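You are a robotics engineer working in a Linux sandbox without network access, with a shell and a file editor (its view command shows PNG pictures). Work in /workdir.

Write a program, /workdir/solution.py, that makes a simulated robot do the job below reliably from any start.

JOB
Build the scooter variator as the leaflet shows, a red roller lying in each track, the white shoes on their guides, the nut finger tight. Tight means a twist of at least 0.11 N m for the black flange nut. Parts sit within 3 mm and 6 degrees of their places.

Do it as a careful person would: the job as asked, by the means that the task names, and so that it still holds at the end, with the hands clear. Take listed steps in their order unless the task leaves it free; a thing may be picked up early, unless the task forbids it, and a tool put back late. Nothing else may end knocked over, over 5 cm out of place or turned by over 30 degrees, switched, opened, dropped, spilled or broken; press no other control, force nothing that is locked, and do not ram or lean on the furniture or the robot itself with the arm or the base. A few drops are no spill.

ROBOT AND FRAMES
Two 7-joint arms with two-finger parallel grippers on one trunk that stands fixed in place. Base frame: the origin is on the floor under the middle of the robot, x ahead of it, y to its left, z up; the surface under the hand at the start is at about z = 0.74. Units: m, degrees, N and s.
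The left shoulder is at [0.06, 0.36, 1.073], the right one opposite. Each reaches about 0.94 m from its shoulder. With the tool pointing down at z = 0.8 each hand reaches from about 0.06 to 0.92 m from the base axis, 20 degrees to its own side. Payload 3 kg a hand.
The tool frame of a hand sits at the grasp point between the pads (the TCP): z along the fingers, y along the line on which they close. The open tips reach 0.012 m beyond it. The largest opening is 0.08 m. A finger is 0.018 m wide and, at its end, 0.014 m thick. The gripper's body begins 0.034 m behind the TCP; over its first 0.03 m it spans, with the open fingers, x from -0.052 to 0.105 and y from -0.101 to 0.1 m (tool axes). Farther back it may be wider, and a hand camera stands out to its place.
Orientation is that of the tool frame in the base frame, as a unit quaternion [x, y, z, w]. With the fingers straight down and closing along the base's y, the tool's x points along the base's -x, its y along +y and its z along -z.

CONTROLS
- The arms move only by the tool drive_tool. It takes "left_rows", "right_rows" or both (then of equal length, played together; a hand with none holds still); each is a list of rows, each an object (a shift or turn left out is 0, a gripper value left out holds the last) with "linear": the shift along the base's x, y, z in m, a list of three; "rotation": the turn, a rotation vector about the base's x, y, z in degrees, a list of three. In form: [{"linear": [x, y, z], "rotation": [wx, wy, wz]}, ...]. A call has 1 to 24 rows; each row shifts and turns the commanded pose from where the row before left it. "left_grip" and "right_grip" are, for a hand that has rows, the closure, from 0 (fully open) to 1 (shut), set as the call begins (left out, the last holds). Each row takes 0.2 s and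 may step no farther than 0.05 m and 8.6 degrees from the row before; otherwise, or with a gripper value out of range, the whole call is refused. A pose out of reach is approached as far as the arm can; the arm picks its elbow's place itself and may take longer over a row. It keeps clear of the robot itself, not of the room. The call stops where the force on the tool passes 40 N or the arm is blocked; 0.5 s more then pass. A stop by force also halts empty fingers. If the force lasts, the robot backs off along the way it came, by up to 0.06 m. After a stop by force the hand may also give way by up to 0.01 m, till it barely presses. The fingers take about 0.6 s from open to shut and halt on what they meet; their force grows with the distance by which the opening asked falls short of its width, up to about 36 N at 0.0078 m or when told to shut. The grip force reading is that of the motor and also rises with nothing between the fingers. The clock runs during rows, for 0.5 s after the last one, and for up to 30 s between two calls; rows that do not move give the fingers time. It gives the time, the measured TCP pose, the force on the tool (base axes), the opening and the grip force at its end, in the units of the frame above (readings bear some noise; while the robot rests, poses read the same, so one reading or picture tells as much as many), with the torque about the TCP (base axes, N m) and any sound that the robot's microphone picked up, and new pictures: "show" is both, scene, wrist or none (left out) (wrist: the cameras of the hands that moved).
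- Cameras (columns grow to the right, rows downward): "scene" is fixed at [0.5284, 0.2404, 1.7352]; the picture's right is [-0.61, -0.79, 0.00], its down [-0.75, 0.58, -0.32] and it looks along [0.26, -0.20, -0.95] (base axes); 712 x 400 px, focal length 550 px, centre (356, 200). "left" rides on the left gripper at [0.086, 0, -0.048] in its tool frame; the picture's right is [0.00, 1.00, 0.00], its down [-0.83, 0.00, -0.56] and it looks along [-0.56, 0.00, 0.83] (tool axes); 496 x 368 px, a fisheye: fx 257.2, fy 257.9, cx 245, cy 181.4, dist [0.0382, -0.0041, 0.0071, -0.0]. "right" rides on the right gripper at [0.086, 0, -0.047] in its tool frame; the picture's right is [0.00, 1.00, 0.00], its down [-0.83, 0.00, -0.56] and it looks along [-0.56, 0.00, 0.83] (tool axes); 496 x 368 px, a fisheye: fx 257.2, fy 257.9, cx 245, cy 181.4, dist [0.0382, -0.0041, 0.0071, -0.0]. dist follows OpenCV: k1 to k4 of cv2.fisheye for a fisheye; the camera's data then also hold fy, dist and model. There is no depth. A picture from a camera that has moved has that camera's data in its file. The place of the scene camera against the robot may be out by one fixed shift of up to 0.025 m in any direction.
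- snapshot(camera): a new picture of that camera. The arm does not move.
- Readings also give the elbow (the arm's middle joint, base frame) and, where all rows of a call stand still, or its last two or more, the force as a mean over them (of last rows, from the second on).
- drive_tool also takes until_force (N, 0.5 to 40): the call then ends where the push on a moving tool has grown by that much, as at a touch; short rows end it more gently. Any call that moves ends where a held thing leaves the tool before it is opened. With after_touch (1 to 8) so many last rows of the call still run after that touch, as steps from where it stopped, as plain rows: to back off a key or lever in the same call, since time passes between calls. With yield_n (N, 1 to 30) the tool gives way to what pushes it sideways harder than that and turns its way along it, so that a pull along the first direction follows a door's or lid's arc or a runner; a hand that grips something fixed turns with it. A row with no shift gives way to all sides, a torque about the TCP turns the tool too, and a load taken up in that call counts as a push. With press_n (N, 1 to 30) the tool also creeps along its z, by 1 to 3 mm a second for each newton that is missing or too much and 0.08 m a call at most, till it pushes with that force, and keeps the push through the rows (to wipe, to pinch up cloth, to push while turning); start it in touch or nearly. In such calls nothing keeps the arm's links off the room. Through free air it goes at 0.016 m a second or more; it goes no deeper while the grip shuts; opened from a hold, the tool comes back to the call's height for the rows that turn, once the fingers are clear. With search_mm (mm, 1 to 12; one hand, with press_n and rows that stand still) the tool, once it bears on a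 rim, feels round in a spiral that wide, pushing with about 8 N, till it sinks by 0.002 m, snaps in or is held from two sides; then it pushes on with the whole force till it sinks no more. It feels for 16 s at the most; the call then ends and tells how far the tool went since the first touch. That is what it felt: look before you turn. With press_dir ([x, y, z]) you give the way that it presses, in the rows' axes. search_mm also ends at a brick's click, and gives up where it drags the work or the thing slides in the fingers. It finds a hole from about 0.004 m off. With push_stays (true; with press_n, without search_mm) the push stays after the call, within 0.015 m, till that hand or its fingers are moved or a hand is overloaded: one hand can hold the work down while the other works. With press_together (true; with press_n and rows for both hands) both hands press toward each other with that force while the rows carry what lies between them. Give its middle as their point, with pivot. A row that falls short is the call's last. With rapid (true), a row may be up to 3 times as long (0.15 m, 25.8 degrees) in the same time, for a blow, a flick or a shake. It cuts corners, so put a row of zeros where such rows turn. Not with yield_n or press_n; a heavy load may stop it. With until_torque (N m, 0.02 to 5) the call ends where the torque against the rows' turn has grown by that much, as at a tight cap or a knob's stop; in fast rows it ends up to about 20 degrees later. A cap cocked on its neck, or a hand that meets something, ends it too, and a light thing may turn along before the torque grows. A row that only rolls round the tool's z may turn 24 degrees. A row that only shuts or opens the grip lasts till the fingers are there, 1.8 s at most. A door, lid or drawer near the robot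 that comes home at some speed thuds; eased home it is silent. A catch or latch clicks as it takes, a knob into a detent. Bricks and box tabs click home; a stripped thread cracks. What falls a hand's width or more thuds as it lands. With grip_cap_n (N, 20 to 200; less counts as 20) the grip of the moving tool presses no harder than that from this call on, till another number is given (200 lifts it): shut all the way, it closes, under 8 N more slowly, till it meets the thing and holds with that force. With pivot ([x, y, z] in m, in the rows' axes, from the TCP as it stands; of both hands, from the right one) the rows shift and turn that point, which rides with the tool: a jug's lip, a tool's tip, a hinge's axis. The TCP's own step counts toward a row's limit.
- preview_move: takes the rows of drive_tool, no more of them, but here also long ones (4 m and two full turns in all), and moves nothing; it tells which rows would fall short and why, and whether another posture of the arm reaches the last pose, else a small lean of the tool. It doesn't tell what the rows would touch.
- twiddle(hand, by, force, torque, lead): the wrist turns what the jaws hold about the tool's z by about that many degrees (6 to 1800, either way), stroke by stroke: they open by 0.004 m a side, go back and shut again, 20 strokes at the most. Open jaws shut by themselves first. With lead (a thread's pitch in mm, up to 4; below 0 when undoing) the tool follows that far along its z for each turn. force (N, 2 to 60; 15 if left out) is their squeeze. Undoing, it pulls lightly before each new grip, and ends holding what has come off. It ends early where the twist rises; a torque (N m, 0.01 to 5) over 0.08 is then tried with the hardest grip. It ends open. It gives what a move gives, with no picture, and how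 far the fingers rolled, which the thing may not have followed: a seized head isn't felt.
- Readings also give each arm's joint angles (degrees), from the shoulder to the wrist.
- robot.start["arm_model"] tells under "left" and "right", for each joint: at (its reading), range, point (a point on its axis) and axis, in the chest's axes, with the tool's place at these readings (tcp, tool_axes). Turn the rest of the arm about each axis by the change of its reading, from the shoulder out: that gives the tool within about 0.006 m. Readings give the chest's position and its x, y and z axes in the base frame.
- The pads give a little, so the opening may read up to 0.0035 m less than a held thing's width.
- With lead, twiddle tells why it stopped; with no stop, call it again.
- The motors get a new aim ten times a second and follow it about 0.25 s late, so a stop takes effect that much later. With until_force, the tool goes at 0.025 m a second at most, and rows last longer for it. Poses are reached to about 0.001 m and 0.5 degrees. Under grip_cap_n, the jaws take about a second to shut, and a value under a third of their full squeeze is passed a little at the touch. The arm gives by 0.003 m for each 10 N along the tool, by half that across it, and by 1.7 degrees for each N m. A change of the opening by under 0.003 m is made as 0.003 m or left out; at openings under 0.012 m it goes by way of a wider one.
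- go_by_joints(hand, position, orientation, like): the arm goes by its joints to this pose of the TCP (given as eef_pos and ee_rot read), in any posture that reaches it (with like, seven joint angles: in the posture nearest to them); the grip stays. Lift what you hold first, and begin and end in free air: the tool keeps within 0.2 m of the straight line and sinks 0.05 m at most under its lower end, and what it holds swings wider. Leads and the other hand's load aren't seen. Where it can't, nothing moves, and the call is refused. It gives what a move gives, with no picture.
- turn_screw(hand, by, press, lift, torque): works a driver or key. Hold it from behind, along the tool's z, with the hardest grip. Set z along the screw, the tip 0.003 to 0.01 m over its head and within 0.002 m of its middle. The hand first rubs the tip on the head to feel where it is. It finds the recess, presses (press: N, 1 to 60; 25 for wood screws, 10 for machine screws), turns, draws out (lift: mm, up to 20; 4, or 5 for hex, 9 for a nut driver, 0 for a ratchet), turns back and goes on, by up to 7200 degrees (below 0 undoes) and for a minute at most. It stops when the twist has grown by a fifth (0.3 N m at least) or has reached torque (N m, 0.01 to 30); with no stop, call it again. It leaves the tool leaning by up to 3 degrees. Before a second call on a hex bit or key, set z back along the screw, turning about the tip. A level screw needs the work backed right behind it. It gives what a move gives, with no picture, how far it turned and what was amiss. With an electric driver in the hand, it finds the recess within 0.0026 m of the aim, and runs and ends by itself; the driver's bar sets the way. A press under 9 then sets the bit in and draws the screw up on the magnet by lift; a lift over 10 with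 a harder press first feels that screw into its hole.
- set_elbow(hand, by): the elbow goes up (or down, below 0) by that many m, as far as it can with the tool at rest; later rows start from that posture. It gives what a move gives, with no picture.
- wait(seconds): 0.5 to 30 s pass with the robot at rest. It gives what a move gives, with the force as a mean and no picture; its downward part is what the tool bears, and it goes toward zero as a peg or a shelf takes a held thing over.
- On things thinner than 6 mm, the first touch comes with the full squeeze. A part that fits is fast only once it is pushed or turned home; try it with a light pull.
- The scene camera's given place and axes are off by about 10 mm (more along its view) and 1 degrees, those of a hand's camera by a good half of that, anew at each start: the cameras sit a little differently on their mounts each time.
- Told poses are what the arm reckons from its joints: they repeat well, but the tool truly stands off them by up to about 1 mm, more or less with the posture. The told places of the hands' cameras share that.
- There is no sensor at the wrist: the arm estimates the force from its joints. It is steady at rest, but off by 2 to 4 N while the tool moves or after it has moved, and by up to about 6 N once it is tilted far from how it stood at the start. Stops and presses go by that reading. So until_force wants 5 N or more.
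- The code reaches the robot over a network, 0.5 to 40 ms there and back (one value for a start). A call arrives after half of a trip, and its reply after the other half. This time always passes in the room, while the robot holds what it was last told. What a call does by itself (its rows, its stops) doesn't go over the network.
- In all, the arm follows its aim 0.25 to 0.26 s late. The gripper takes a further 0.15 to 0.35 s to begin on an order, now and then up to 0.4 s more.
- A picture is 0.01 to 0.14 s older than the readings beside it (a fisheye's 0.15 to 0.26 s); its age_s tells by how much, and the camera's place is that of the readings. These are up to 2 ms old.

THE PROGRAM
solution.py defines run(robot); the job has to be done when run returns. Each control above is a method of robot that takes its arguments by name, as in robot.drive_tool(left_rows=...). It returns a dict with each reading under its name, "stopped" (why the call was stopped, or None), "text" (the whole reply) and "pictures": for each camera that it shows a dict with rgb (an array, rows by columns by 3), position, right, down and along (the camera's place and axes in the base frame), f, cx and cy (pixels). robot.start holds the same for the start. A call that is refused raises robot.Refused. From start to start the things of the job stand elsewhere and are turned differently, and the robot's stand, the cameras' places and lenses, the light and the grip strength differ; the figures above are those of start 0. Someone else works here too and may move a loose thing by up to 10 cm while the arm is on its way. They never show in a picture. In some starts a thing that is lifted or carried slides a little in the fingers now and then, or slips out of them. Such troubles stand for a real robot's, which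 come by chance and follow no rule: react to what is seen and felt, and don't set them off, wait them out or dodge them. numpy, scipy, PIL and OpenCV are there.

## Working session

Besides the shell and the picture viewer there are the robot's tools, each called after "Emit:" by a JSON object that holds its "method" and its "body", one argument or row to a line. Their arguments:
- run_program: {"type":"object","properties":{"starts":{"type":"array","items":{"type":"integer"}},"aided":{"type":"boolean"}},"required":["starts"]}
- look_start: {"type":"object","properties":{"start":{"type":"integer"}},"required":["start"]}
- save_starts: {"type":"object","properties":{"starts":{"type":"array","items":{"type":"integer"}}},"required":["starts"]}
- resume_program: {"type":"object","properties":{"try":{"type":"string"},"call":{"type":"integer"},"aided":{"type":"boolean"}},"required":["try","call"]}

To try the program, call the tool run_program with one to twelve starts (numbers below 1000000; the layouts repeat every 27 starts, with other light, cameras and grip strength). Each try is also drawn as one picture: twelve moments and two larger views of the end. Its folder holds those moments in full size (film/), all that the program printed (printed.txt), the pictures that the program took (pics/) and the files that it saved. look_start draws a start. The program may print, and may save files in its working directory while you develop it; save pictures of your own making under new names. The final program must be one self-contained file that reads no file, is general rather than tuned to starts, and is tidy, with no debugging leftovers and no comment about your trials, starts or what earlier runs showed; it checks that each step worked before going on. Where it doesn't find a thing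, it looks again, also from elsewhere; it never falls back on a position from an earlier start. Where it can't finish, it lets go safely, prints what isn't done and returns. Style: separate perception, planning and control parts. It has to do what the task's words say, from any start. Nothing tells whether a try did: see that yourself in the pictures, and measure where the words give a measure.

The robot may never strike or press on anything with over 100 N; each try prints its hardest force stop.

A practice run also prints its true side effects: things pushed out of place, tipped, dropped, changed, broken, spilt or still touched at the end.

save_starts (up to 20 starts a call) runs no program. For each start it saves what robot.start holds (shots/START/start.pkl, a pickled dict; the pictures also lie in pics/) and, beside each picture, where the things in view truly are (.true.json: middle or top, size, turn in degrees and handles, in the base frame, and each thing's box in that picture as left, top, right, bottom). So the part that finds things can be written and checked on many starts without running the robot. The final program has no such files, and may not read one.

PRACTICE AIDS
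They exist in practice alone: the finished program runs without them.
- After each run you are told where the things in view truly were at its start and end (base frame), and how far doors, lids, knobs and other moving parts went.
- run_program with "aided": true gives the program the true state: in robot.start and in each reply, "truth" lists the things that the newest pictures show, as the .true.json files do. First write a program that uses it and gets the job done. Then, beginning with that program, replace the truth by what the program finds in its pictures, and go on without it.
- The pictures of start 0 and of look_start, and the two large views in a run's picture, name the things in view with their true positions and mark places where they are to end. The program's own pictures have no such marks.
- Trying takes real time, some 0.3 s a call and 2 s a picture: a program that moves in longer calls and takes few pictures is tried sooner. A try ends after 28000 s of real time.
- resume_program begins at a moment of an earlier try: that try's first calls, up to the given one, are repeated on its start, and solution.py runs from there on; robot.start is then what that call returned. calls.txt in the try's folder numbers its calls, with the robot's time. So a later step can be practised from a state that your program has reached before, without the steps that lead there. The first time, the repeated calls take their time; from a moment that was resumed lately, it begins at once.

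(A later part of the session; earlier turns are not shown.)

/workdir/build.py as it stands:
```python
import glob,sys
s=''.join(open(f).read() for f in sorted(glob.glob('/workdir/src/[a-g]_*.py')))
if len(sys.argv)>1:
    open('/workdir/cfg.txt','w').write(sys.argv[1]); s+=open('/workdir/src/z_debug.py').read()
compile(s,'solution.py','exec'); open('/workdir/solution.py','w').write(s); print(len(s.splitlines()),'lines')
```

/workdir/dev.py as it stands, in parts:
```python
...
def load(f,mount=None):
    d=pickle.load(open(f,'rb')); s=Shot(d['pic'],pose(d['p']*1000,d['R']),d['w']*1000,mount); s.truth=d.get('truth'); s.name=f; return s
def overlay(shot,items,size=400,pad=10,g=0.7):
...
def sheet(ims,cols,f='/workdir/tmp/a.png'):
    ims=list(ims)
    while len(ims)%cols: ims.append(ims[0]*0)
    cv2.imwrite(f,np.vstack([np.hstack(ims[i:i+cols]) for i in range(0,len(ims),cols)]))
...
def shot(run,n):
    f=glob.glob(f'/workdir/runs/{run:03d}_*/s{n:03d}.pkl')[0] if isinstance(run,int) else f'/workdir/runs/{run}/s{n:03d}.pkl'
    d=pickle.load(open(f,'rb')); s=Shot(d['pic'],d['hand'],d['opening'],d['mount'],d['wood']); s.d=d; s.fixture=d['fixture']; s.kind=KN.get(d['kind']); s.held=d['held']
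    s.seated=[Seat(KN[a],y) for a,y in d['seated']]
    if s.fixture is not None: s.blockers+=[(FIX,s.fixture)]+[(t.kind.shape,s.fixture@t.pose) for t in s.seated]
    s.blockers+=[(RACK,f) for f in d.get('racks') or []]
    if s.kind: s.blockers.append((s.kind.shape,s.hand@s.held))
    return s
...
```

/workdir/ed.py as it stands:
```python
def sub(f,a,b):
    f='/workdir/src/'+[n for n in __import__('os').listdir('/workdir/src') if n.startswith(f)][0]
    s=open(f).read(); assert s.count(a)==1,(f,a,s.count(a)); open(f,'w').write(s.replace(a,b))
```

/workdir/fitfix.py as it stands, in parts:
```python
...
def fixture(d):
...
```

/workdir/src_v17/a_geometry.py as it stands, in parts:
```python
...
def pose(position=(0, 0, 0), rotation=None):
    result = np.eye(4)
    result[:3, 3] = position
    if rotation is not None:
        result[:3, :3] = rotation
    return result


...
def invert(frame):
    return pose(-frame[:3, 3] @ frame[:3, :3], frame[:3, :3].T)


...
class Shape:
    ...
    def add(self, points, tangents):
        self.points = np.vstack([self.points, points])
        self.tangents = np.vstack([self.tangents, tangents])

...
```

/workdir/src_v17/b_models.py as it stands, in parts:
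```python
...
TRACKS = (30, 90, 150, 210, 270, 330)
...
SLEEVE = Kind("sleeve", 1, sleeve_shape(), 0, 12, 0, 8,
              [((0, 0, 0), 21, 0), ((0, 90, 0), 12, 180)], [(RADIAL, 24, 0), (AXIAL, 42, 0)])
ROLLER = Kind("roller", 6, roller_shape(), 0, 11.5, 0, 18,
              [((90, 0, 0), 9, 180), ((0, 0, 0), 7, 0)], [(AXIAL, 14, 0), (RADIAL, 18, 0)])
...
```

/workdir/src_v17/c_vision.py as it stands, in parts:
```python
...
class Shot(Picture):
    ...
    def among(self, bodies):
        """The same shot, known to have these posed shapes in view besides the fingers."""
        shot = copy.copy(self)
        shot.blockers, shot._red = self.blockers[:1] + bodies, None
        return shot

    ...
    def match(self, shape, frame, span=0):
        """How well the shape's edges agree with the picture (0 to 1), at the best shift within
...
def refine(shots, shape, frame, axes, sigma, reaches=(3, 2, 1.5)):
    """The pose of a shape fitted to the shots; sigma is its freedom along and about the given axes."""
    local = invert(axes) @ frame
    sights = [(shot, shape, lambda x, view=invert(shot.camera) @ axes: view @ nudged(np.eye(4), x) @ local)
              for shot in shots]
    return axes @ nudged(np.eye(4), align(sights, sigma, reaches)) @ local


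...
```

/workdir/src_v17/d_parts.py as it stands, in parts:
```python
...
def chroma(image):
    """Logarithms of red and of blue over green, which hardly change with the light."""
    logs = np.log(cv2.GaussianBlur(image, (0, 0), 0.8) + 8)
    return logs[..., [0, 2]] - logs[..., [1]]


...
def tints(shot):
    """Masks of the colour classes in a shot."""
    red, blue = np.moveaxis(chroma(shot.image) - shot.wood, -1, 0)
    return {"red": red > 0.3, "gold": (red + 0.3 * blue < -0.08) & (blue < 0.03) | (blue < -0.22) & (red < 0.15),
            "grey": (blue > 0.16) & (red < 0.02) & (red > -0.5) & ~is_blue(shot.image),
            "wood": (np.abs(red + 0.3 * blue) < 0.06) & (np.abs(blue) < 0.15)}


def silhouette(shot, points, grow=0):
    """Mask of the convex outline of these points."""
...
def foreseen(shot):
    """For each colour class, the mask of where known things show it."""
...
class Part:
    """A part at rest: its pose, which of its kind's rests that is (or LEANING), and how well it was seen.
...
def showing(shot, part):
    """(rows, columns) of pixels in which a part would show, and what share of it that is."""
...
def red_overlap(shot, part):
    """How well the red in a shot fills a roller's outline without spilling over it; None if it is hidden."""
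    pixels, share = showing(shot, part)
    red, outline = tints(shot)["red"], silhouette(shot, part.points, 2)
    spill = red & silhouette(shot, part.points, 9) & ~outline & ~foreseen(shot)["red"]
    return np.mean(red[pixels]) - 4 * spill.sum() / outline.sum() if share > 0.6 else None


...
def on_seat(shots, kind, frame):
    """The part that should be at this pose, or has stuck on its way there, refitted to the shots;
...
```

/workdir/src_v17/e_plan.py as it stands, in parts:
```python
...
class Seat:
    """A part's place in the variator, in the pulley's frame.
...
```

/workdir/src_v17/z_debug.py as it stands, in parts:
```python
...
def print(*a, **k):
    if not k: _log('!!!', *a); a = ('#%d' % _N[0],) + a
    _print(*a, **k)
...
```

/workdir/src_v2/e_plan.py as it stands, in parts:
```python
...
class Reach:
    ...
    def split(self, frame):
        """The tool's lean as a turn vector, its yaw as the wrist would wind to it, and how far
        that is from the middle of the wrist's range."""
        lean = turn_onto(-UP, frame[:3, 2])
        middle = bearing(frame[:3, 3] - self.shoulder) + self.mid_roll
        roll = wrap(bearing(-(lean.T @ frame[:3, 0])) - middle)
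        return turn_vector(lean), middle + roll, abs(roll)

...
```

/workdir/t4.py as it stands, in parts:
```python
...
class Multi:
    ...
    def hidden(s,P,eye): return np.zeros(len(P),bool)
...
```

```bash
cd /workdir; awk '/#120 /{f=1} /#300 /{f=0} f' runs/079_start72/log.txt | grep -v "^  #\|fixture\|twist" | cut -c1-170 | head -120
```

```text
 seen roller 0 754.8 379.7 757.8 0.82 
 gripped 0.4 -0.2 -0.0 / -0.0 0.0 -0.3 0.86 
!!! Setback: the roller slipped out of the fingers.
=== recover roller 30 call 127 clock 254.8
inspect 771.5 117.7 837.6 230
known: rol(855,329,758)0.74 rol(859,379,758)0.72 rol(855,280,758)0.70 rol1(769,144,748)0.78
 evidence roller 30 2 0.84
 evidence roller 90 2 0.37
 evidence roller 150 2 -0.04
 evidence roller 210 2 0.00
 evidence roller 270 2 0.00
 evidence roller 330 2 0.00
 seen roller -1 784.9 86.1 780.1 0.77 
compared
known: rol(855,329,758)0.74 rol(859,379,758)0.72 rol(855,280,758)0.70 rol1(769,144,748)0.78 rol-1(785,86,780)0.77
=== fit roller 90 call 135 clock 268.4
pick left roller -1 784.9 86.1 780.1 w14 yaw -90 tilt -9 cant 0 skew 0 off 6 stretch 682
!!! Setback: the fingers missed the roller.
=== recover roller 30 call 139 clock 284.2
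inspect 784.9 81.2 800.7 230
known: rol(855,329,758)0.74 rol(859,379,758)0.72 rol(855,280,758)0.70 rol1(769,144,748)0.78 rol-1(785,86,780)0.77
 evidence roller 30 2 0.83
 evidence roller 90 2 0.37
 evidence roller 150 2 -0.04
 evidence roller 210 2 0.00
 evidence roller 270 2 0.00
 evidence roller 330 2 0.00
 seen roller -1 783.3 85.8 779.3 0.72 
compared
known: rol(855,329,758)0.74 rol(859,379,758)0.72 rol(855,280,758)0.70 rol1(769,144,748)0.78 rol-1(783,86,779)0.72
=== fit roller 90 call 147 clock 295.4
pick left roller -1 783.3 85.8 779.3 w20 yaw -87 tilt -9 cant 0 skew 0 off 4 stretch 678
!!! Setback: the fingers missed the roller.
=== recover roller 30 call 152 clock 309.7
inspect 783.8 82.4 801.0 230
known: rol(855,329,758)0.74 rol(859,379,758)0.72 rol(855,280,758)0.70 rol1(769,144,748)0.78 rol-1(783,86,779)0.72
 evidence roller 30 2 0.84
 evidence roller 90 2 0.40
 evidence roller 150 2 -0.05
 evidence roller 210 2 0.00
 evidence roller 270 2 0.00
 evidence roller 330 2 0.00
 seen roller -1 783.0 86.5 775.9 0.69 
compared
known: rol(855,329,758)0.74 rol(859,379,758)0.72 rol(855,280,758)0.70 rol1(769,144,748)0.78 rol-1(783,87,776)0.69
=== fit roller 90 call 160 clock 320.8
pick left roller -1 783.0 86.5 775.9 w20 yaw -86 tilt -9 cant 0 skew 0 off 4 stretch 677
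!!! Setback: the fingers missed the roller.
=== recover roller 30 call 164 clock 334.8
inspect 783.7 83.3 801.4 230
known: rol(855,329,758)0.74 rol(859,379,758)0.72 rol(855,280,758)0.70 rol1(769,144,748)0.78 rol-1(783,87,776)0.69
 evidence roller 30 2 0.85
 evidence roller 90 2 0.37
 evidence roller 150 2 -0.04
 evidence roller 210 2 0.00
 evidence roller 270 2 0.00
 evidence roller 330 2 0.00
 seen roller 0 784.7 84.8 791.5 0.51 
compared
known: rol(855,329,758)0.74 rol(859,379,758)0.72 rol(855,280,758)0.70 rol1(769,144,748)0.78 rol(785,85,792)0.51
=== fit roller 90 call 172 clock 346.2
pick left roller 0 784.7 84.8 791.5 w14 yaw -93 tilt 0 cant -3 skew 0 off 4 stretch 682
!!! Setback: the fingers missed the roller.
=== recover roller 30 call 176 clock 355.4
inspect 783.8 80.8 801.4 230
known: rol(855,329,758)0.74 rol(859,379,758)0.72 rol(855,280,758)0.70 rol1(769,144,748)0.78 rol(785,85,792)0.51
 evidence roller 30 2 0.83
 evidence roller 90 2 0.39
 evidence roller 150 2 -0.05
 evidence roller 210 2 0.00
 evidence roller 270 2 0.00
 evidence roller 330 2 0.00
 seen roller -1 783.3 85.7 779.0 0.69 
compared
known: rol(855,329,758)0.74 rol(859,379,758)0.72 rol(855,280,758)0.70 rol1(769,144,748)0.78 rol-1(783,86,779)0.69
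=== fit roller 90 call 184 clock 366.3
pick left roller -1 783.3 85.7 779.0 w20 yaw -87 tilt -9 cant 0 skew 0 off 4 stretch 678
!!! Setback: the fingers missed the roller.
=== recover roller 30 call 188 clock 380.4
inspect 783.7 82.9 801.0 230
known: rol(855,329,758)0.74 rol(859,379,758)0.72 rol(855,280,758)0.70 rol1(769,144,748)0.78 rol-1(783,86,779)0.69
 evidence roller 30 2 0.86
 evidence roller 90 2 0.37
 evidence roller 150 2 -0.05
 evidence roller 210 2 0.00
 evidence roller 270 2 0.00
 evidence roller 330 2 0.00
 seen roller 0 784.8 85.0 791.5 0.52 
compared
known: rol(855,329,758)0.74 rol(859,379,758)0.72 rol(855,280,758)0.70 rol1(769,144,748)0.78 rol(785,85,792)0.52
=== fit roller 90 call 196 clock 391.9
push left roller 0 784.8 85.0 791.5 by -6.5 -11.3 0.0 axis [-0.   -0.26 -0.97]
inspect 778.3 73.7 791.5 170
known: rol(855,329,758)0.74 rol(859,379,758)0.72 rol(855,280,758)0.70 rol1(769,144,748)0.78
=== recover roller 30 call 203 clock 408.4
inspect 753.0 33.4 838.1 230
known: rol(855,329,758)0.74 rol(859,379,758)0.72 rol(855,280,758)0.70 rol1(769,144,748)0.78
 evidence roller 30 2 0.82
 evidence roller 90 2 0.41
 evidence roller 150 2 -0.05
 evidence roller 210 2 0.00
 evidence roller 270 2 0.00
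 evidence roller 330 2 0.00
 seen roller -1 783.2 86.1 777.9 0.72 
compared
known: rol(855,329,758)0.74 rol(859,379,758)0.72 rol(855,280,758)0.70 rol1(769,144,748)0.78 rol-1(783,86,778)0.72
=== fit roller 90 call 211 clock 429.4
pick left roller -1 783.2 86.1 777.9 w20 yaw -87 tilt -9 cant 0 skew 0 off 4 stretch 678
!!! Setback: the fingers missed the roller.
=== recover roller 30 call 215 clock 442.6
inspect 783.5 82.8 801.4 230
known: rol(855,329,758)0.74 rol(859,379,758)0.72 rol(855,280,758)0.70 rol1(769,144,748)0.78 rol-1(783,86,778)0.72
 evidence roller 30 2 0.84
 evidence roller 90 2 0.38
 evidence roller 150 2 -0.05
 evidence roller 210 2 0.00
 evidence roller 270 2 0.00
 evidence roller 330 2 0.00
 seen roller -1 783.0 87.1 780.8 0.61 
compared
```

View /workdir/runs/079_start72/film.png

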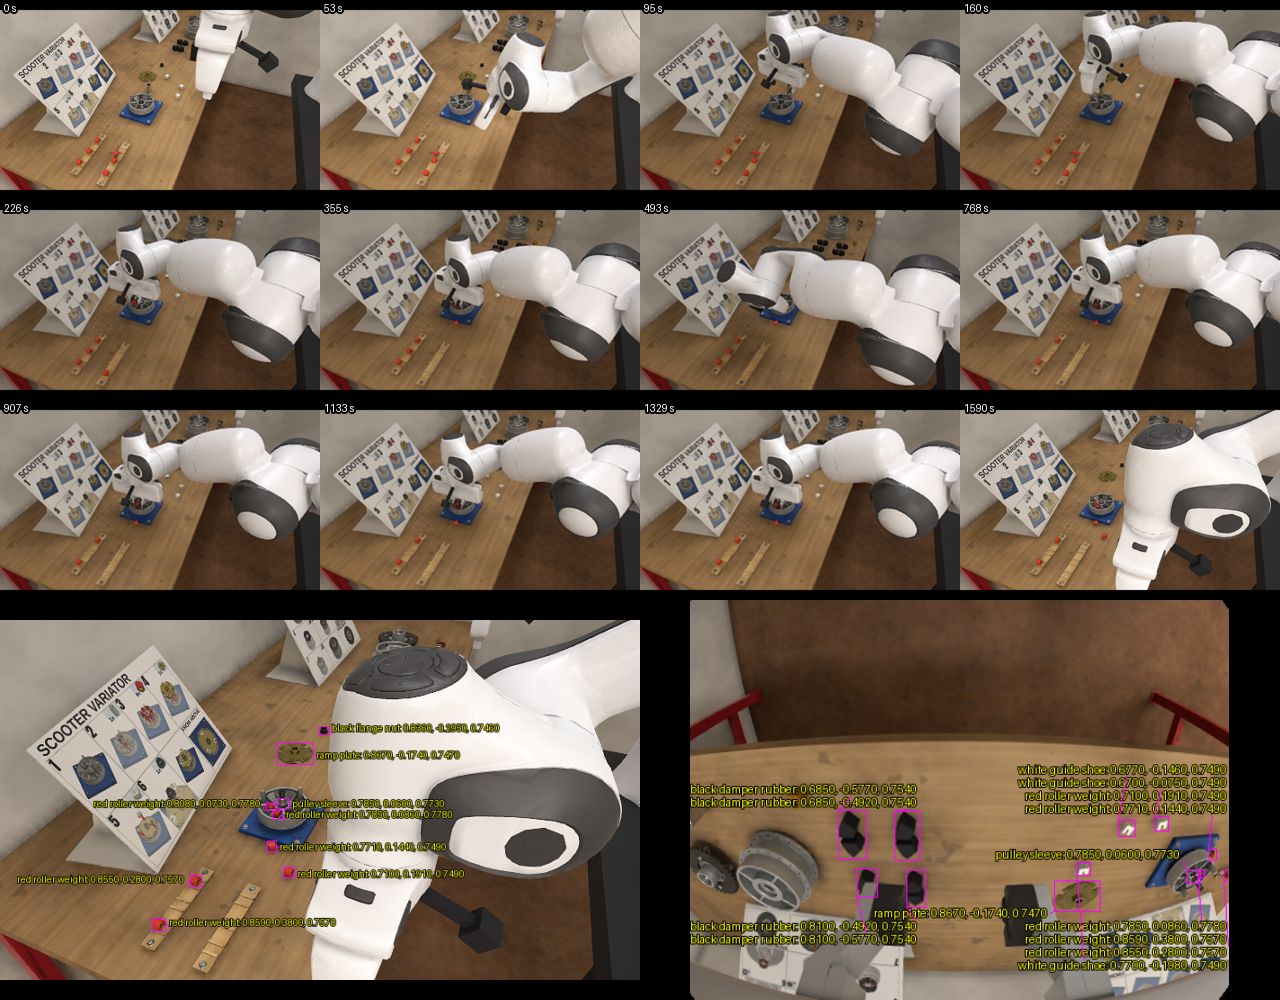

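```bash
cd /workdir; awk '/#127 /{f=1} /#136 /{f=0} f' runs/079_start72/log.txt | grep "show=wrist" | cut -c1-60; cat > t76.py <<'E'
from dev import *
import re
ns=[int(m.group(1)) for l in open('runs/079_start72/log.txt') if (m:=re.match(r'  #(\d+) .*show=wrist',l)) and 127<int(m.group(1))<136][-2:]
ims=[]
for n in ns:
    s=shot('079_start72',n); fr=s.fixture@Seat(ROLLER,90).pose
    ims.append(overlay(s,[(ROLLER.shape,fr)],500,60)); print(n,red_overlap(s,Part(ROLLER,fr)))
sheet(ims,2)
E
python t76.py; sed -n '/^class Shot/,/^def /p' src/c_vision.py
```

```text
  #131 l 1 show=wrist | 759.3 123.9 896.1 F 1.7 -0.3 0.5 w79
  #133 l 1 show=wrist | 760.3 19.5 864.7 F -0.4 2.0 0.3 w79.
  #135 l 1 show=wrist | 779.8 48.1 865.4 F 0.0 -0.3 -0.3 w79
133 0.8848167539267016
135 0.3993168596893847
class Shot(Picture):
    """A hand camera's picture, with the hand's pose and opening, the camera's place on the hand
    and the colour in which it shows the bench."""

    def __init__(self, data, hand, opening, mount=None, wood=None):
        super().__init__(data)
        self.hand, self.opening, self.wood = hand, opening, wood
        self.mount = invert(hand) @ self.told if mount is None else mount
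        self.blockers = [(finger_shape(opening), hand)]
        self._red = None

    @property
    def camera(self):
        return self.hand @ self.mount

    def among(self, bodies):
        """The same shot, known to have these posed shapes in view besides the fingers."""
        shot = copy.copy(self)
        shot.blockers, shot._red = self.blockers[:1] + bodies, None
        return shot

    def within(self, mask):
        """The same shot, with its edges counting only in and next to a mask."""
        shot = self.among(self.blockers[1:])
        shot._near = cv2.dilate(mask.astype(np.uint8), np.ones((7, 7)))
        shot._field = self.edge_field() * shot._near[..., None]
        return shot

    def for_kind(self, kind):
        """The shot as it shows this kind of part best: for a red one, blind to grey and to wood."""
        if kind.tint != "red":
            return self
        if self._red is None:
            self._red = copy.copy(self)
            self._red.image = np.clip(self.image @ np.float32([[1.6] * 3, [-3.0] * 3, [1.4] * 3]) + 70, 0, 400)
            self._red._field = None
        return self._red

    def pixels(self, points):
        return self.project(apply(invert(self.camera), points))

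    def sharpness(self, point):
        """Pixels to the mm at a point."""
        return self.focal[0] / np.linalg.norm(point - self.camera[:3, 3])

    def on_plane(self, pixels, origin, normal=UP):
        eye, rays = self.camera[:3, 3], self.rays(pixels) @ self.camera[:3, :3].T
        return eye + rays * (((origin - eye) @ normal) / (rays @ normal))[..., None]

    def sees(self, points, own=None):
        """Which of these points lie in the picture with nothing known, but their own shape, in front of them."""
        clear = self.inside(self.pixels(points))
        for shape, frame in self.blockers:
            if shape is not own:
                back = invert(frame)
                clear &= ~shape.hides(apply(back, points), apply(back, self.camera[:3, 3]))
        return clear

    def trace(self, shape, local):
        """The visible edge points of a shape posed in the camera frame, their pixels and normals."""
        eye = invert(local)[:3, 3]
        points, tangents = shape.edges(eye, (self.camera @ local)[2, :3])
        keep = ~shape.hides(points, eye)
        if shape.boxes or shape.tubes:
            keep &= self.sees(apply(self.camera @ local, points), shape)
        points, tangents = points[keep], tangents[keep]
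        pixels = self.project(apply(local, points))
        along = self.project(apply(local, points + tangents)) - pixels
        return points, pixels, along[:, ::-1] * [-1, 1] / (np.linalg.norm(along, axis=1, keepdims=True) + 1e-9)

    def match(self, shape, frame, span=0):
        """How well the shape's edges agree with the picture (0 to 1), at the best shift within
        span pixels, and that shift; None if too little of the shape is in view."""
        _, pixels, normals = self.trace(shape, invert(self.camera) @ frame)
        if len(pixels) < 0.2 * len(shape.points):
            return None, np.zeros(2)
        field = cv2.copyMakeBorder(self.edge_field(), span, span, span, span, cv2.BORDER_CONSTANT)
        columns, rows = np.rint(np.clip(pixels, 0, np.array(self.rgb.shape[1::-1]) - 1)).astype(int).T
        windows = sliding_window_view(field, (2 * span + 1, 2 * span + 1), axis=(0, 1))[rows, columns]
        doubled = np.c_[normals[:, 0] ** 2 - normals[:, 1] ** 2, 2 * normals[:, 0] * normals[:, 1]]
        scores = np.tensordot(doubled.astype(np.float32), windows, 2) / len(pixels)
        row, column = np.unravel_index(scores.argmax(), scores.shape)
        return float(scores.max()), np.array([column - span, row - span], float)


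def align(sights, sigma, reaches, start=None):
```

View /workdir/tmp/a.png

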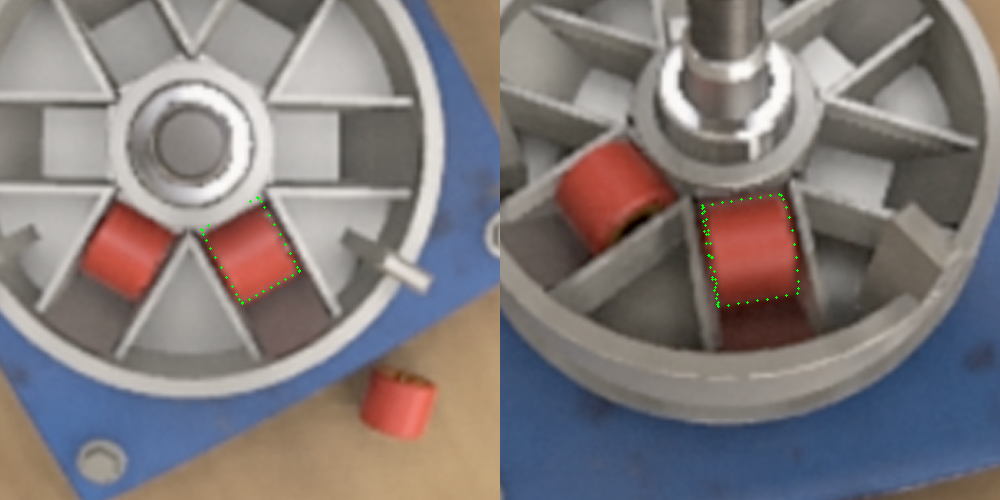

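```bash
cd /workdir; cat > t77.py <<'E'
from dev import *
import re,os,sys,multiprocessing as mp
cv2.setNumThreads(1)
def stats(s,part):
    pixels, share = showing(s, part)
    if share<=0.6: return None
    red, outline = tints(s)["red"], silhouette(s, part.points, 2)
    spill = red & silhouette(s, part.points, 9) & ~outline & ~foreseen(s)["red"]
    lev=np.median(s.image[pixels][:,0]); ch=(chroma(s.image)-s.wood)[...,0]; cl=np.median(ch[pixels])
    return [np.mean(red[pixels])]+[4*np.sum(spill&(s.image[...,0]>k*lev))/outline.sum() for k in (0,0.5,0.65)]+[4*np.sum(spill&(ch>k*cl))/outline.sum() for k in (0.6,0.75)]
def one(lf):
    d=os.path.dirname(lf)[5:]; looks=[]; out=[]; done=set()
    for line in open(lf):
        m=re.match(r'  #(\d+) .*show=wrist',line)
        if m: looks.append(int(m.group(1)))
        m=re.match(r' evidence roller 30 2',line)
        if m and len(looks)>1 and len(done)<4:
            done.add(looks[-1])
            try: shots=[shot(d,n) for n in looks[-2:]]
            except Exception: continue
            fx=shots[0].fixture; seats=[Seat(ROLLER,y) for y in TRACKS]
            for s in shots:
                s.hand=fx@invert(refine([s],FIX,fx,fx@pose((0,0,50)),[1,1,.7,.15,.15,.3]))@s.hand
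            bodies=[(FIX,fx),(SLEEVE.shape,fx@Seat(SLEEVE).pose)]+[(ROLLER.shape,fx@t.pose) for t in seats]
            shots=[s.among(bodies) for s in shots]
            tr=[t for s in shots for t in (s.d.get('truth') or []) if 'roller' in t['name']]
            for t in seats:
                p=on_seat(shots,ROLLER,fx@t.pose); st=[stats(s,p) for s in shots]
                if st[0] is None or st[0][0]<0.3: continue
                off=min([np.linalg.norm(np.array(x['centre'])*1e3-(fx@t.pose)[:3,3]) for x in tr]+[99])
                out.append((d,looks[-2:],t.yaw,off,t.holds(invert(fx)@p.pose),st))
    return out
if __name__=='__main__':
    with mp.Pool(2) as p: r=sum(p.map(one,sorted(glob.glob('runs/0[4-7]*/log.txt')),1),[])
    pickle.dump(r,open('tmp/rev.pkl','wb')); print(len(r))
E
time OMP_NUM_THREADS=1 OPENBLAS_NUM_THREADS=1 timeout 570 python t77.py; cat > t78.py <<'E'
import pickle,numpy as np
np.set_printoptions(precision=2,suppress=True,linewidth=170)
r=pickle.load(open('tmp/rev.pkl','rb'))
rows=[]
for d,ns,yaw,off,holds,st in r:
    sc=np.min([s[0]-np.array(s[1:]) for s in st if s],0); rows.append((sc,d,ns,yaw,off,holds))
rows.sort(key=lambda x:x[0][0]); print(len(rows))
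for sc,d,ns,yaw,off,holds in rows[:60]: print(d,ns,yaw,'%.1f'%off,int(holds),sc)
print(np.percentile([x[0] for x in rows[60:]],(0,1,10,50),axis=0))
E
python t78.py
```

```text
556
556
049_start90 [124, 126] 30 9.3 1 [-0.73 -0.73 -0.72 -0.73 -0.73]
057_start90 [133, 135] 30 8.4 1 [-0.66 -0.64 -0.59 -0.66 -0.66]
049_start90 [137, 139] 30 9.3 1 [-0.64 -0.64 -0.63 -0.64 -0.64]
062_start90 [139, 141] 30 8.9 1 [-0.63 -0.63 -0.62 -0.63 -0.63]
050_start90 [195, 197] 30 9.3 1 [-0.63 -0.63 -0.62 -0.63 -0.63]
062_start90 [125, 127] 30 9.3 1 [-0.62 -0.62 -0.6  -0.62 -0.62]
056_start90 [130, 132] 30 8.4 1 [-0.61 -0.61 -0.55 -0.61 -0.61]
050_start90 [127, 129] 30 8.9 1 [-0.59 -0.59 -0.58 -0.59 -0.59]
050_start90 [138, 140] 30 8.9 1 [-0.58 -0.58 -0.58 -0.58 -0.58]
051_start90 [182, 184] 30 8.9 1 [-0.58 -0.58 -0.58 -0.58 -0.58]
059_start119 [117, 119] 330 11.1 1 [-0.58 -0.58 -0.57 -0.58 -0.58]
051_start90 [125, 127] 30 8.9 1 [-0.55 -0.55 -0.53 -0.55 -0.55]
056_start90 [139, 141] 30 8.4 1 [-0.55 -0.54 -0.49 -0.55 -0.55]
057_start90 [122, 124] 30 8.4 1 [-0.55 -0.55 -0.53 -0.55 -0.55]
060_start119 [119, 121] 330 9.4 1 [-0.43 -0.42 -0.39 -0.43 -0.42]
056_start90 [120, 122] 30 8.1 1 [-0.42 -0.42 -0.39 -0.42 -0.42]
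061_start119 [101, 103] 330 8.8 1 [-0.39 -0.38 -0.35 -0.36 -0.33]
060_start119 [101, 103] 330 8.8 1 [-0.36 -0.35 -0.3  -0.36 -0.32]
061_start119 [114, 116] 330 8.8 1 [-0.34 -0.33 -0.27 -0.31 -0.28]
053_start90 [119, 121] 30 99.0 1 [-0.32 -0.32 -0.32 -0.32 -0.32]
059_start119 [101, 103] 330 8.8 1 [-0.31 -0.31 -0.26 -0.28 -0.26]
050_start90 [110, 112] 30 7.7 1 [-0.31 -0.31 -0.3  -0.31 -0.31]
049_start90 [110, 112] 30 7.7 1 [-0.27 -0.27 -0.27 -0.27 -0.27]
052_start90 [110, 112] 30 7.7 1 [-0.27 -0.27 -0.27 -0.27 -0.27]
062_start90 [154, 156] 30 7.7 1 [-0.27 -0.27 -0.26 -0.27 -0.27]
057_start90 [110, 112] 30 7.7 1 [-0.27 -0.27 -0.26 -0.27 -0.27]
056_start90 [110, 112] 30 7.7 1 [-0.26 -0.26 -0.25 -0.26 -0.26]
062_start90 [110, 112] 30 7.7 1 [-0.24 -0.24 -0.23 -0.24 -0.24]
054_start90 [110, 112] 30 7.7 1 [-0.23 -0.23 -0.22 -0.23 -0.23]
055_start90 [110, 112] 30 7.7 1 [-0.22 -0.22 -0.22 -0.22 -0.22]
053_start90 [110, 112] 30 99.0 1 [-0.21 -0.21 -0.2  -0.21 -0.21]
051_start90 [110, 112] 30 7.7 1 [-0.21 -0.21 -0.2  -0.21 -0.21]
053_start90 [129, 131] 30 99.0 1 [-0.15 -0.15 -0.15 -0.15 -0.15]
046_start63 [250, 252] 90 0.4 1 [-0.13 -0.13 -0.12 -0.08 -0.04]
054_start90 [120, 122] 30 7.4 1 [-0.13 -0.13 -0.12 -0.13 -0.13]
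044_start63 [173, 175] 90 0.4 1 [-0.12 -0.07 -0.05 -0.05  0.04]
059_start119 [132, 134] 330 8.0 1 [-0.11 -0.11 -0.11 -0.11 -0.1 ]
044_start63 [233, 235] 90 0.4 1 [0.01 0.01 0.01 0.05 0.09]
053_start90 [139, 141] 30 99.0 1 [0.05 0.05 0.05 0.05 0.06]
044_start63 [293, 295] 90 1.0 1 [0.08 0.08 0.08 0.18 0.26]
051_start90 [197, 199] 30 7.0 1 [0.34 0.34 0.34 0.34 0.36]
054_start90 [130, 132] 30 7.0 1 [0.36 0.36 0.36 0.38 0.43]
079_start72 [133, 135] 90 99.0 1 [0.36 0.89 0.89 0.78 0.89]
079_start72 [170, 172] 90 99.0 1 [0.37 0.91 0.91 0.71 0.88]
079_start72 [145, 147] 90 99.0 1 [0.37 0.91 0.91 0.67 0.88]
079_start72 [158, 160] 90 99.0 1 [0.39 0.91 0.91 0.79 0.91]
048_start87 [191, 193] 90 1.2 1 [0.57 0.9  0.9  0.9  0.9 ]
063_start139 [148, 150] 150 1.2 1 [0.64 0.65 0.67 0.65 0.65]
044_start64 [172, 174] 90 1.1 1 [0.64 0.9  0.9  0.85 0.9 ]
059_start117 [165, 167] 150 2.2 1 [0.64 0.65 0.67 0.65 0.66]
063_start137 [197, 199] 150 0.5 1 [0.64 0.65 0.67 0.66 0.66]
059_start118 [280, 282] 150 1.1 1 [0.64 0.67 0.67 0.66 0.67]
043_start60 [192, 194] 150 0.3 1 [0.64 0.66 0.68 0.65 0.67]
048_start67 [192, 194] 150 1.8 1 [0.65 0.65 0.66 0.66 0.67]
048_start81 [198, 200] 330 1.1 1 [0.65 0.65 0.66 0.66 0.66]
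048_start86 [193, 195] 90 1.2 1 [0.65 0.66 0.67 0.65 0.66]
040_start58 [302, 304] 150 1.5 1 [0.65 0.67 0.69 0.67 0.68]
044_start66 [438, 440] 150 0.8 1 [0.66 0.68 0.68 0.66 0.68]
048_start86 [193, 195] 150 1.2 1 [0.66 0.66 0.66 0.66 0.66]
059_start115 [266, 268] 150 1.2 1 [0.66 0.67 0.68 0.67 0.68]
[[0.66 0.66 0.66 0.66 0.66]
 [0.66 0.67 0.67 0.67 0.67]
 [0.68 0.69 0.69 0.69 0.69]
 [0.77 0.8  0.8  0.79 0.8 ]]
real	0m23.217s
user	0m43.944s
sys	0m0.506s
```

```bash
cd /workdir; cat > e1.py <<'E'
from ed import sub
sub('d','''    """How well the red in a shot fills a roller's outline without spilling over it; None if it is hidden."""
    pixels, share = showing(shot, part)
    red, outline = tints(shot)["red"], silhouette(shot, part.points, 2)
    spill = red & silhouette(shot, part.points, 9) & ~outline & ~foreseen(shot)["red"]
    return np.mean(red[pixels]) - 4 * spill.sum() / outline.sum() if share > 0.6 else None
''','''    """How well the red in a shot fills a roller's outline without spilling over it; None if it is hidden.
    Its dim mirror image in the track is no spill."""
    pixels, share = showing(shot, part)
    if share <= 0.6:
        return None
    red, outline = tints(shot)["red"], silhouette(shot, part.points, 2)
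    bright = shot.image[..., 0] > 0.6 * np.median(shot.image[pixels][:, 0])
    spill = red & bright & silhouette(shot, part.points, 9) & ~outline & ~foreseen(shot)["red"]
    return np.mean(red[pixels]) - 4 * spill.sum() / outline.sum()
''')
E
python e1.py; python build.py "{'cp':'runs/079_start72/cp127.pkl'}"; cat > t79.py <<'E'
import glob,re,collections,numpy as np
ev=collections.defaultdict(list)
for lf in sorted(glob.glob('runs/07[59]*/log.txt')+glob.glob('runs/063*/log.txt')):
    lines=open(lf).read().split('\n')
    for i,l in enumerate(lines):
        m=re.match(r' evidence (.*) (\d+) (\d) (\S+)',l)
        if m: ev[m.group(1),m.group(3)].append((float(m.group(4)),lf[5:-8],i))
        m=re.match(r' seen (\D+) 0 \S+ \S+ \S+ (\S+)',l)
        if m: ev['seen',m.group(1)].append((float(m.group(2)),lf[5:-8],i))
for k,v in ev.items():
    v=sorted(x for x in v if x[0]>0.3 and 'start72' not in x[1] and 'start42' not in x[1]); print(k,len(v),[(x[0],x[1][4:]) for x in v[:6]],np.median([x[0] for x in v]))
E
python t79.py
```

```text
2539 lines
('seen', 'sleeve') 33 [(0.56, 'start136'), (0.59, 'start47'), (0.61, 'start74'), (0.63, 'start137'), (0.63, 'start139'), (0.63, 'start48')] 0.66
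('sleeve', '1') 28 [(0.54, 'start137'), (0.54, 'start45'), (0.54, 'start69'), (0.55, 'start70'), (0.55, 'start78'), (0.56, 'start41')] 0.605
('sleeve', '2') 33 [(0.67, 'start70'), (0.7, 'start74'), (0.71, 'start52'), (0.72, 'start49'), (0.73, 'start138'), (0.73, 'start43')] 0.76
('seen', 'roller') 180 [(0.73, 'start136'), (0.74, 'start139'), (0.74, 'start44'), (0.74, 'start71'), (0.75, 'start44'), (0.75, 'start45')] 0.795
('roller', '1') 133 [(0.75, 'start47'), (0.75, 'start50'), (0.85, 'start138'), (0.89, 'start49'), (0.9, 'start141'), (0.9, 'start69')] 0.97
('roller', '2') 229 [(0.64, 'start137'), (0.64, 'start139'), (0.65, 'start44'), (0.65, 'start45'), (0.66, 'start45'), (0.66, 'start46')] 0.77
('seen', 'ramp plate') 56 [(0.59, 'start41'), (0.65, 'start138'), (0.68, 'start137'), (0.7, 'start135'), (0.7, 'start136'), (0.7, 'start137')] 0.76
('ramp plate', '1') 28 [(0.71, 'start78'), (0.72, 'start47'), (0.73, 'start138'), (0.73, 'start41'), (0.73, 'start70'), (0.74, 'start68')] 0.765
('ramp plate', '2') 38 [(0.32, 'start49'), (0.32, 'start49'), (0.32, 'start49'), (0.33, 'start49'), (0.34, 'start49'), (0.34, 'start49')] 0.81
('seen', 'shoe') 140 [(0.58, 'start45'), (0.6, 'start76'), (0.61, 'start135'), (0.61, 'start69'), (0.61, 'start78'), (0.63, 'start137')] 0.77
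('shoe', '1') 84 [(0.56, 'start78'), (0.57, 'start70'), (0.6, 'start141'), (0.61, 'start77'), (0.63, 'start137'), (0.64, 'start47')] 0.8
('shoe', '2') 85 [(0.7, 'start137'), (0.7, 'start139'), (0.71, 'start41'), (0.71, 'start75'), (0.71, 'start76'), (0.71, 'start77')] 0.81
('seen', 'nut') 62 [(0.7, 'start52'), (0.7, 'start79'), (0.73, 'start137'), (0.73, 'start46'), (0.73, 'start47'), (0.74, 'start45')] 0.77
('nut', '1') 28 [(0.74, 'start68'), (0.75, 'start45'), (0.75, 'start78'), (0.76, 'start70'), (0.77, 'start137'), (0.77, 'start74')] 0.795
('nut', '2') 29 [(0.37, 'start69'), (0.66, 'start137'), (0.68, 'start76'), (0.69, 'start45'), (0.69, 'start77'), (0.7, 'start70')] 0.73
```

Emit:
{"method": "resume_program", "body": {
  "try": "079_start72",
  "call": 127
}}

```text
start 72: the program ran to its end; ended at 1048 s after 324 calls; force stops 0; side effects: none; picture: runs/080_start72/film.png
truly, at the start (base frame, m): pulley sleeve middle [0.808, -0.065, 0.761], turned -64.0 degrees; ramp plate middle [0.867, -0.174, 0.747], turned -82.0 degrees; red roller weight middle [0.755, 0.38, 0.757], turned -90.0 degrees; red roller weight middle [0.755, 0.33, 0.757], turned -90.0 degrees; red roller weight middle [0.762, 0.303, 0.757], turned -90.0 degrees; red roller weight middle [0.859, 0.38, 0.757], turned -90.0 degrees; red roller weight middle [0.855, 0.33, 0.757], turned -90.0 degrees; red roller weight middle [0.855, 0.28, 0.757], turned -90.0 degrees; white guide shoe middle [0.67, -0.075, 0.749], turned 13.0 degrees; white guide shoe middle [0.677, -0.146, 0.749], turned -20.0 degrees; white guide shoe middle [0.77, -0.198, 0.749], turned 7.0 degrees; black flange nut middle [0.836, -0.295, 0.746], turned -104.0 degrees; black damper rubber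 middle [0.685, -0.492, 0.754], turned -90.0 degrees
truly, at the end (base frame, m): ramp plate middle [0.785, 0.06, 0.801], turned 29.0 degrees; white guide shoe middle [0.825, 0.06, 0.799], turned 0.0 degrees; white guide shoe middle [0.766, 0.095, 0.799], turned 120.0 degrees; white guide shoe middle [0.765, 0.026, 0.799], turned -120.0 degrees; black flange nut middle [0.785, 0.06, 0.815], turned 3.0 degrees; black damper rubber middle [0.685, -0.492, 0.754], turned -90.0 degrees; black damper rubber middle [0.685, -0.577, 0.754], turned -90.0 degrees; black damper rubber middle [0.81, -0.492, 0.754], turned -90.0 degrees; black damper rubber middle [0.81, -0.577, 0.754], turned -90.0 degrees
#358 Setback: the shoe slipped out of the fingers.
#450 The variator is built and its nut is tight.
```

```bash
cd /workdir; cp -r src src_v18; python build.py "{}"; df -h /workdir | tail -1
```

```text
2539 lines
/dev/vda        252G   24G   58G  30% /
```

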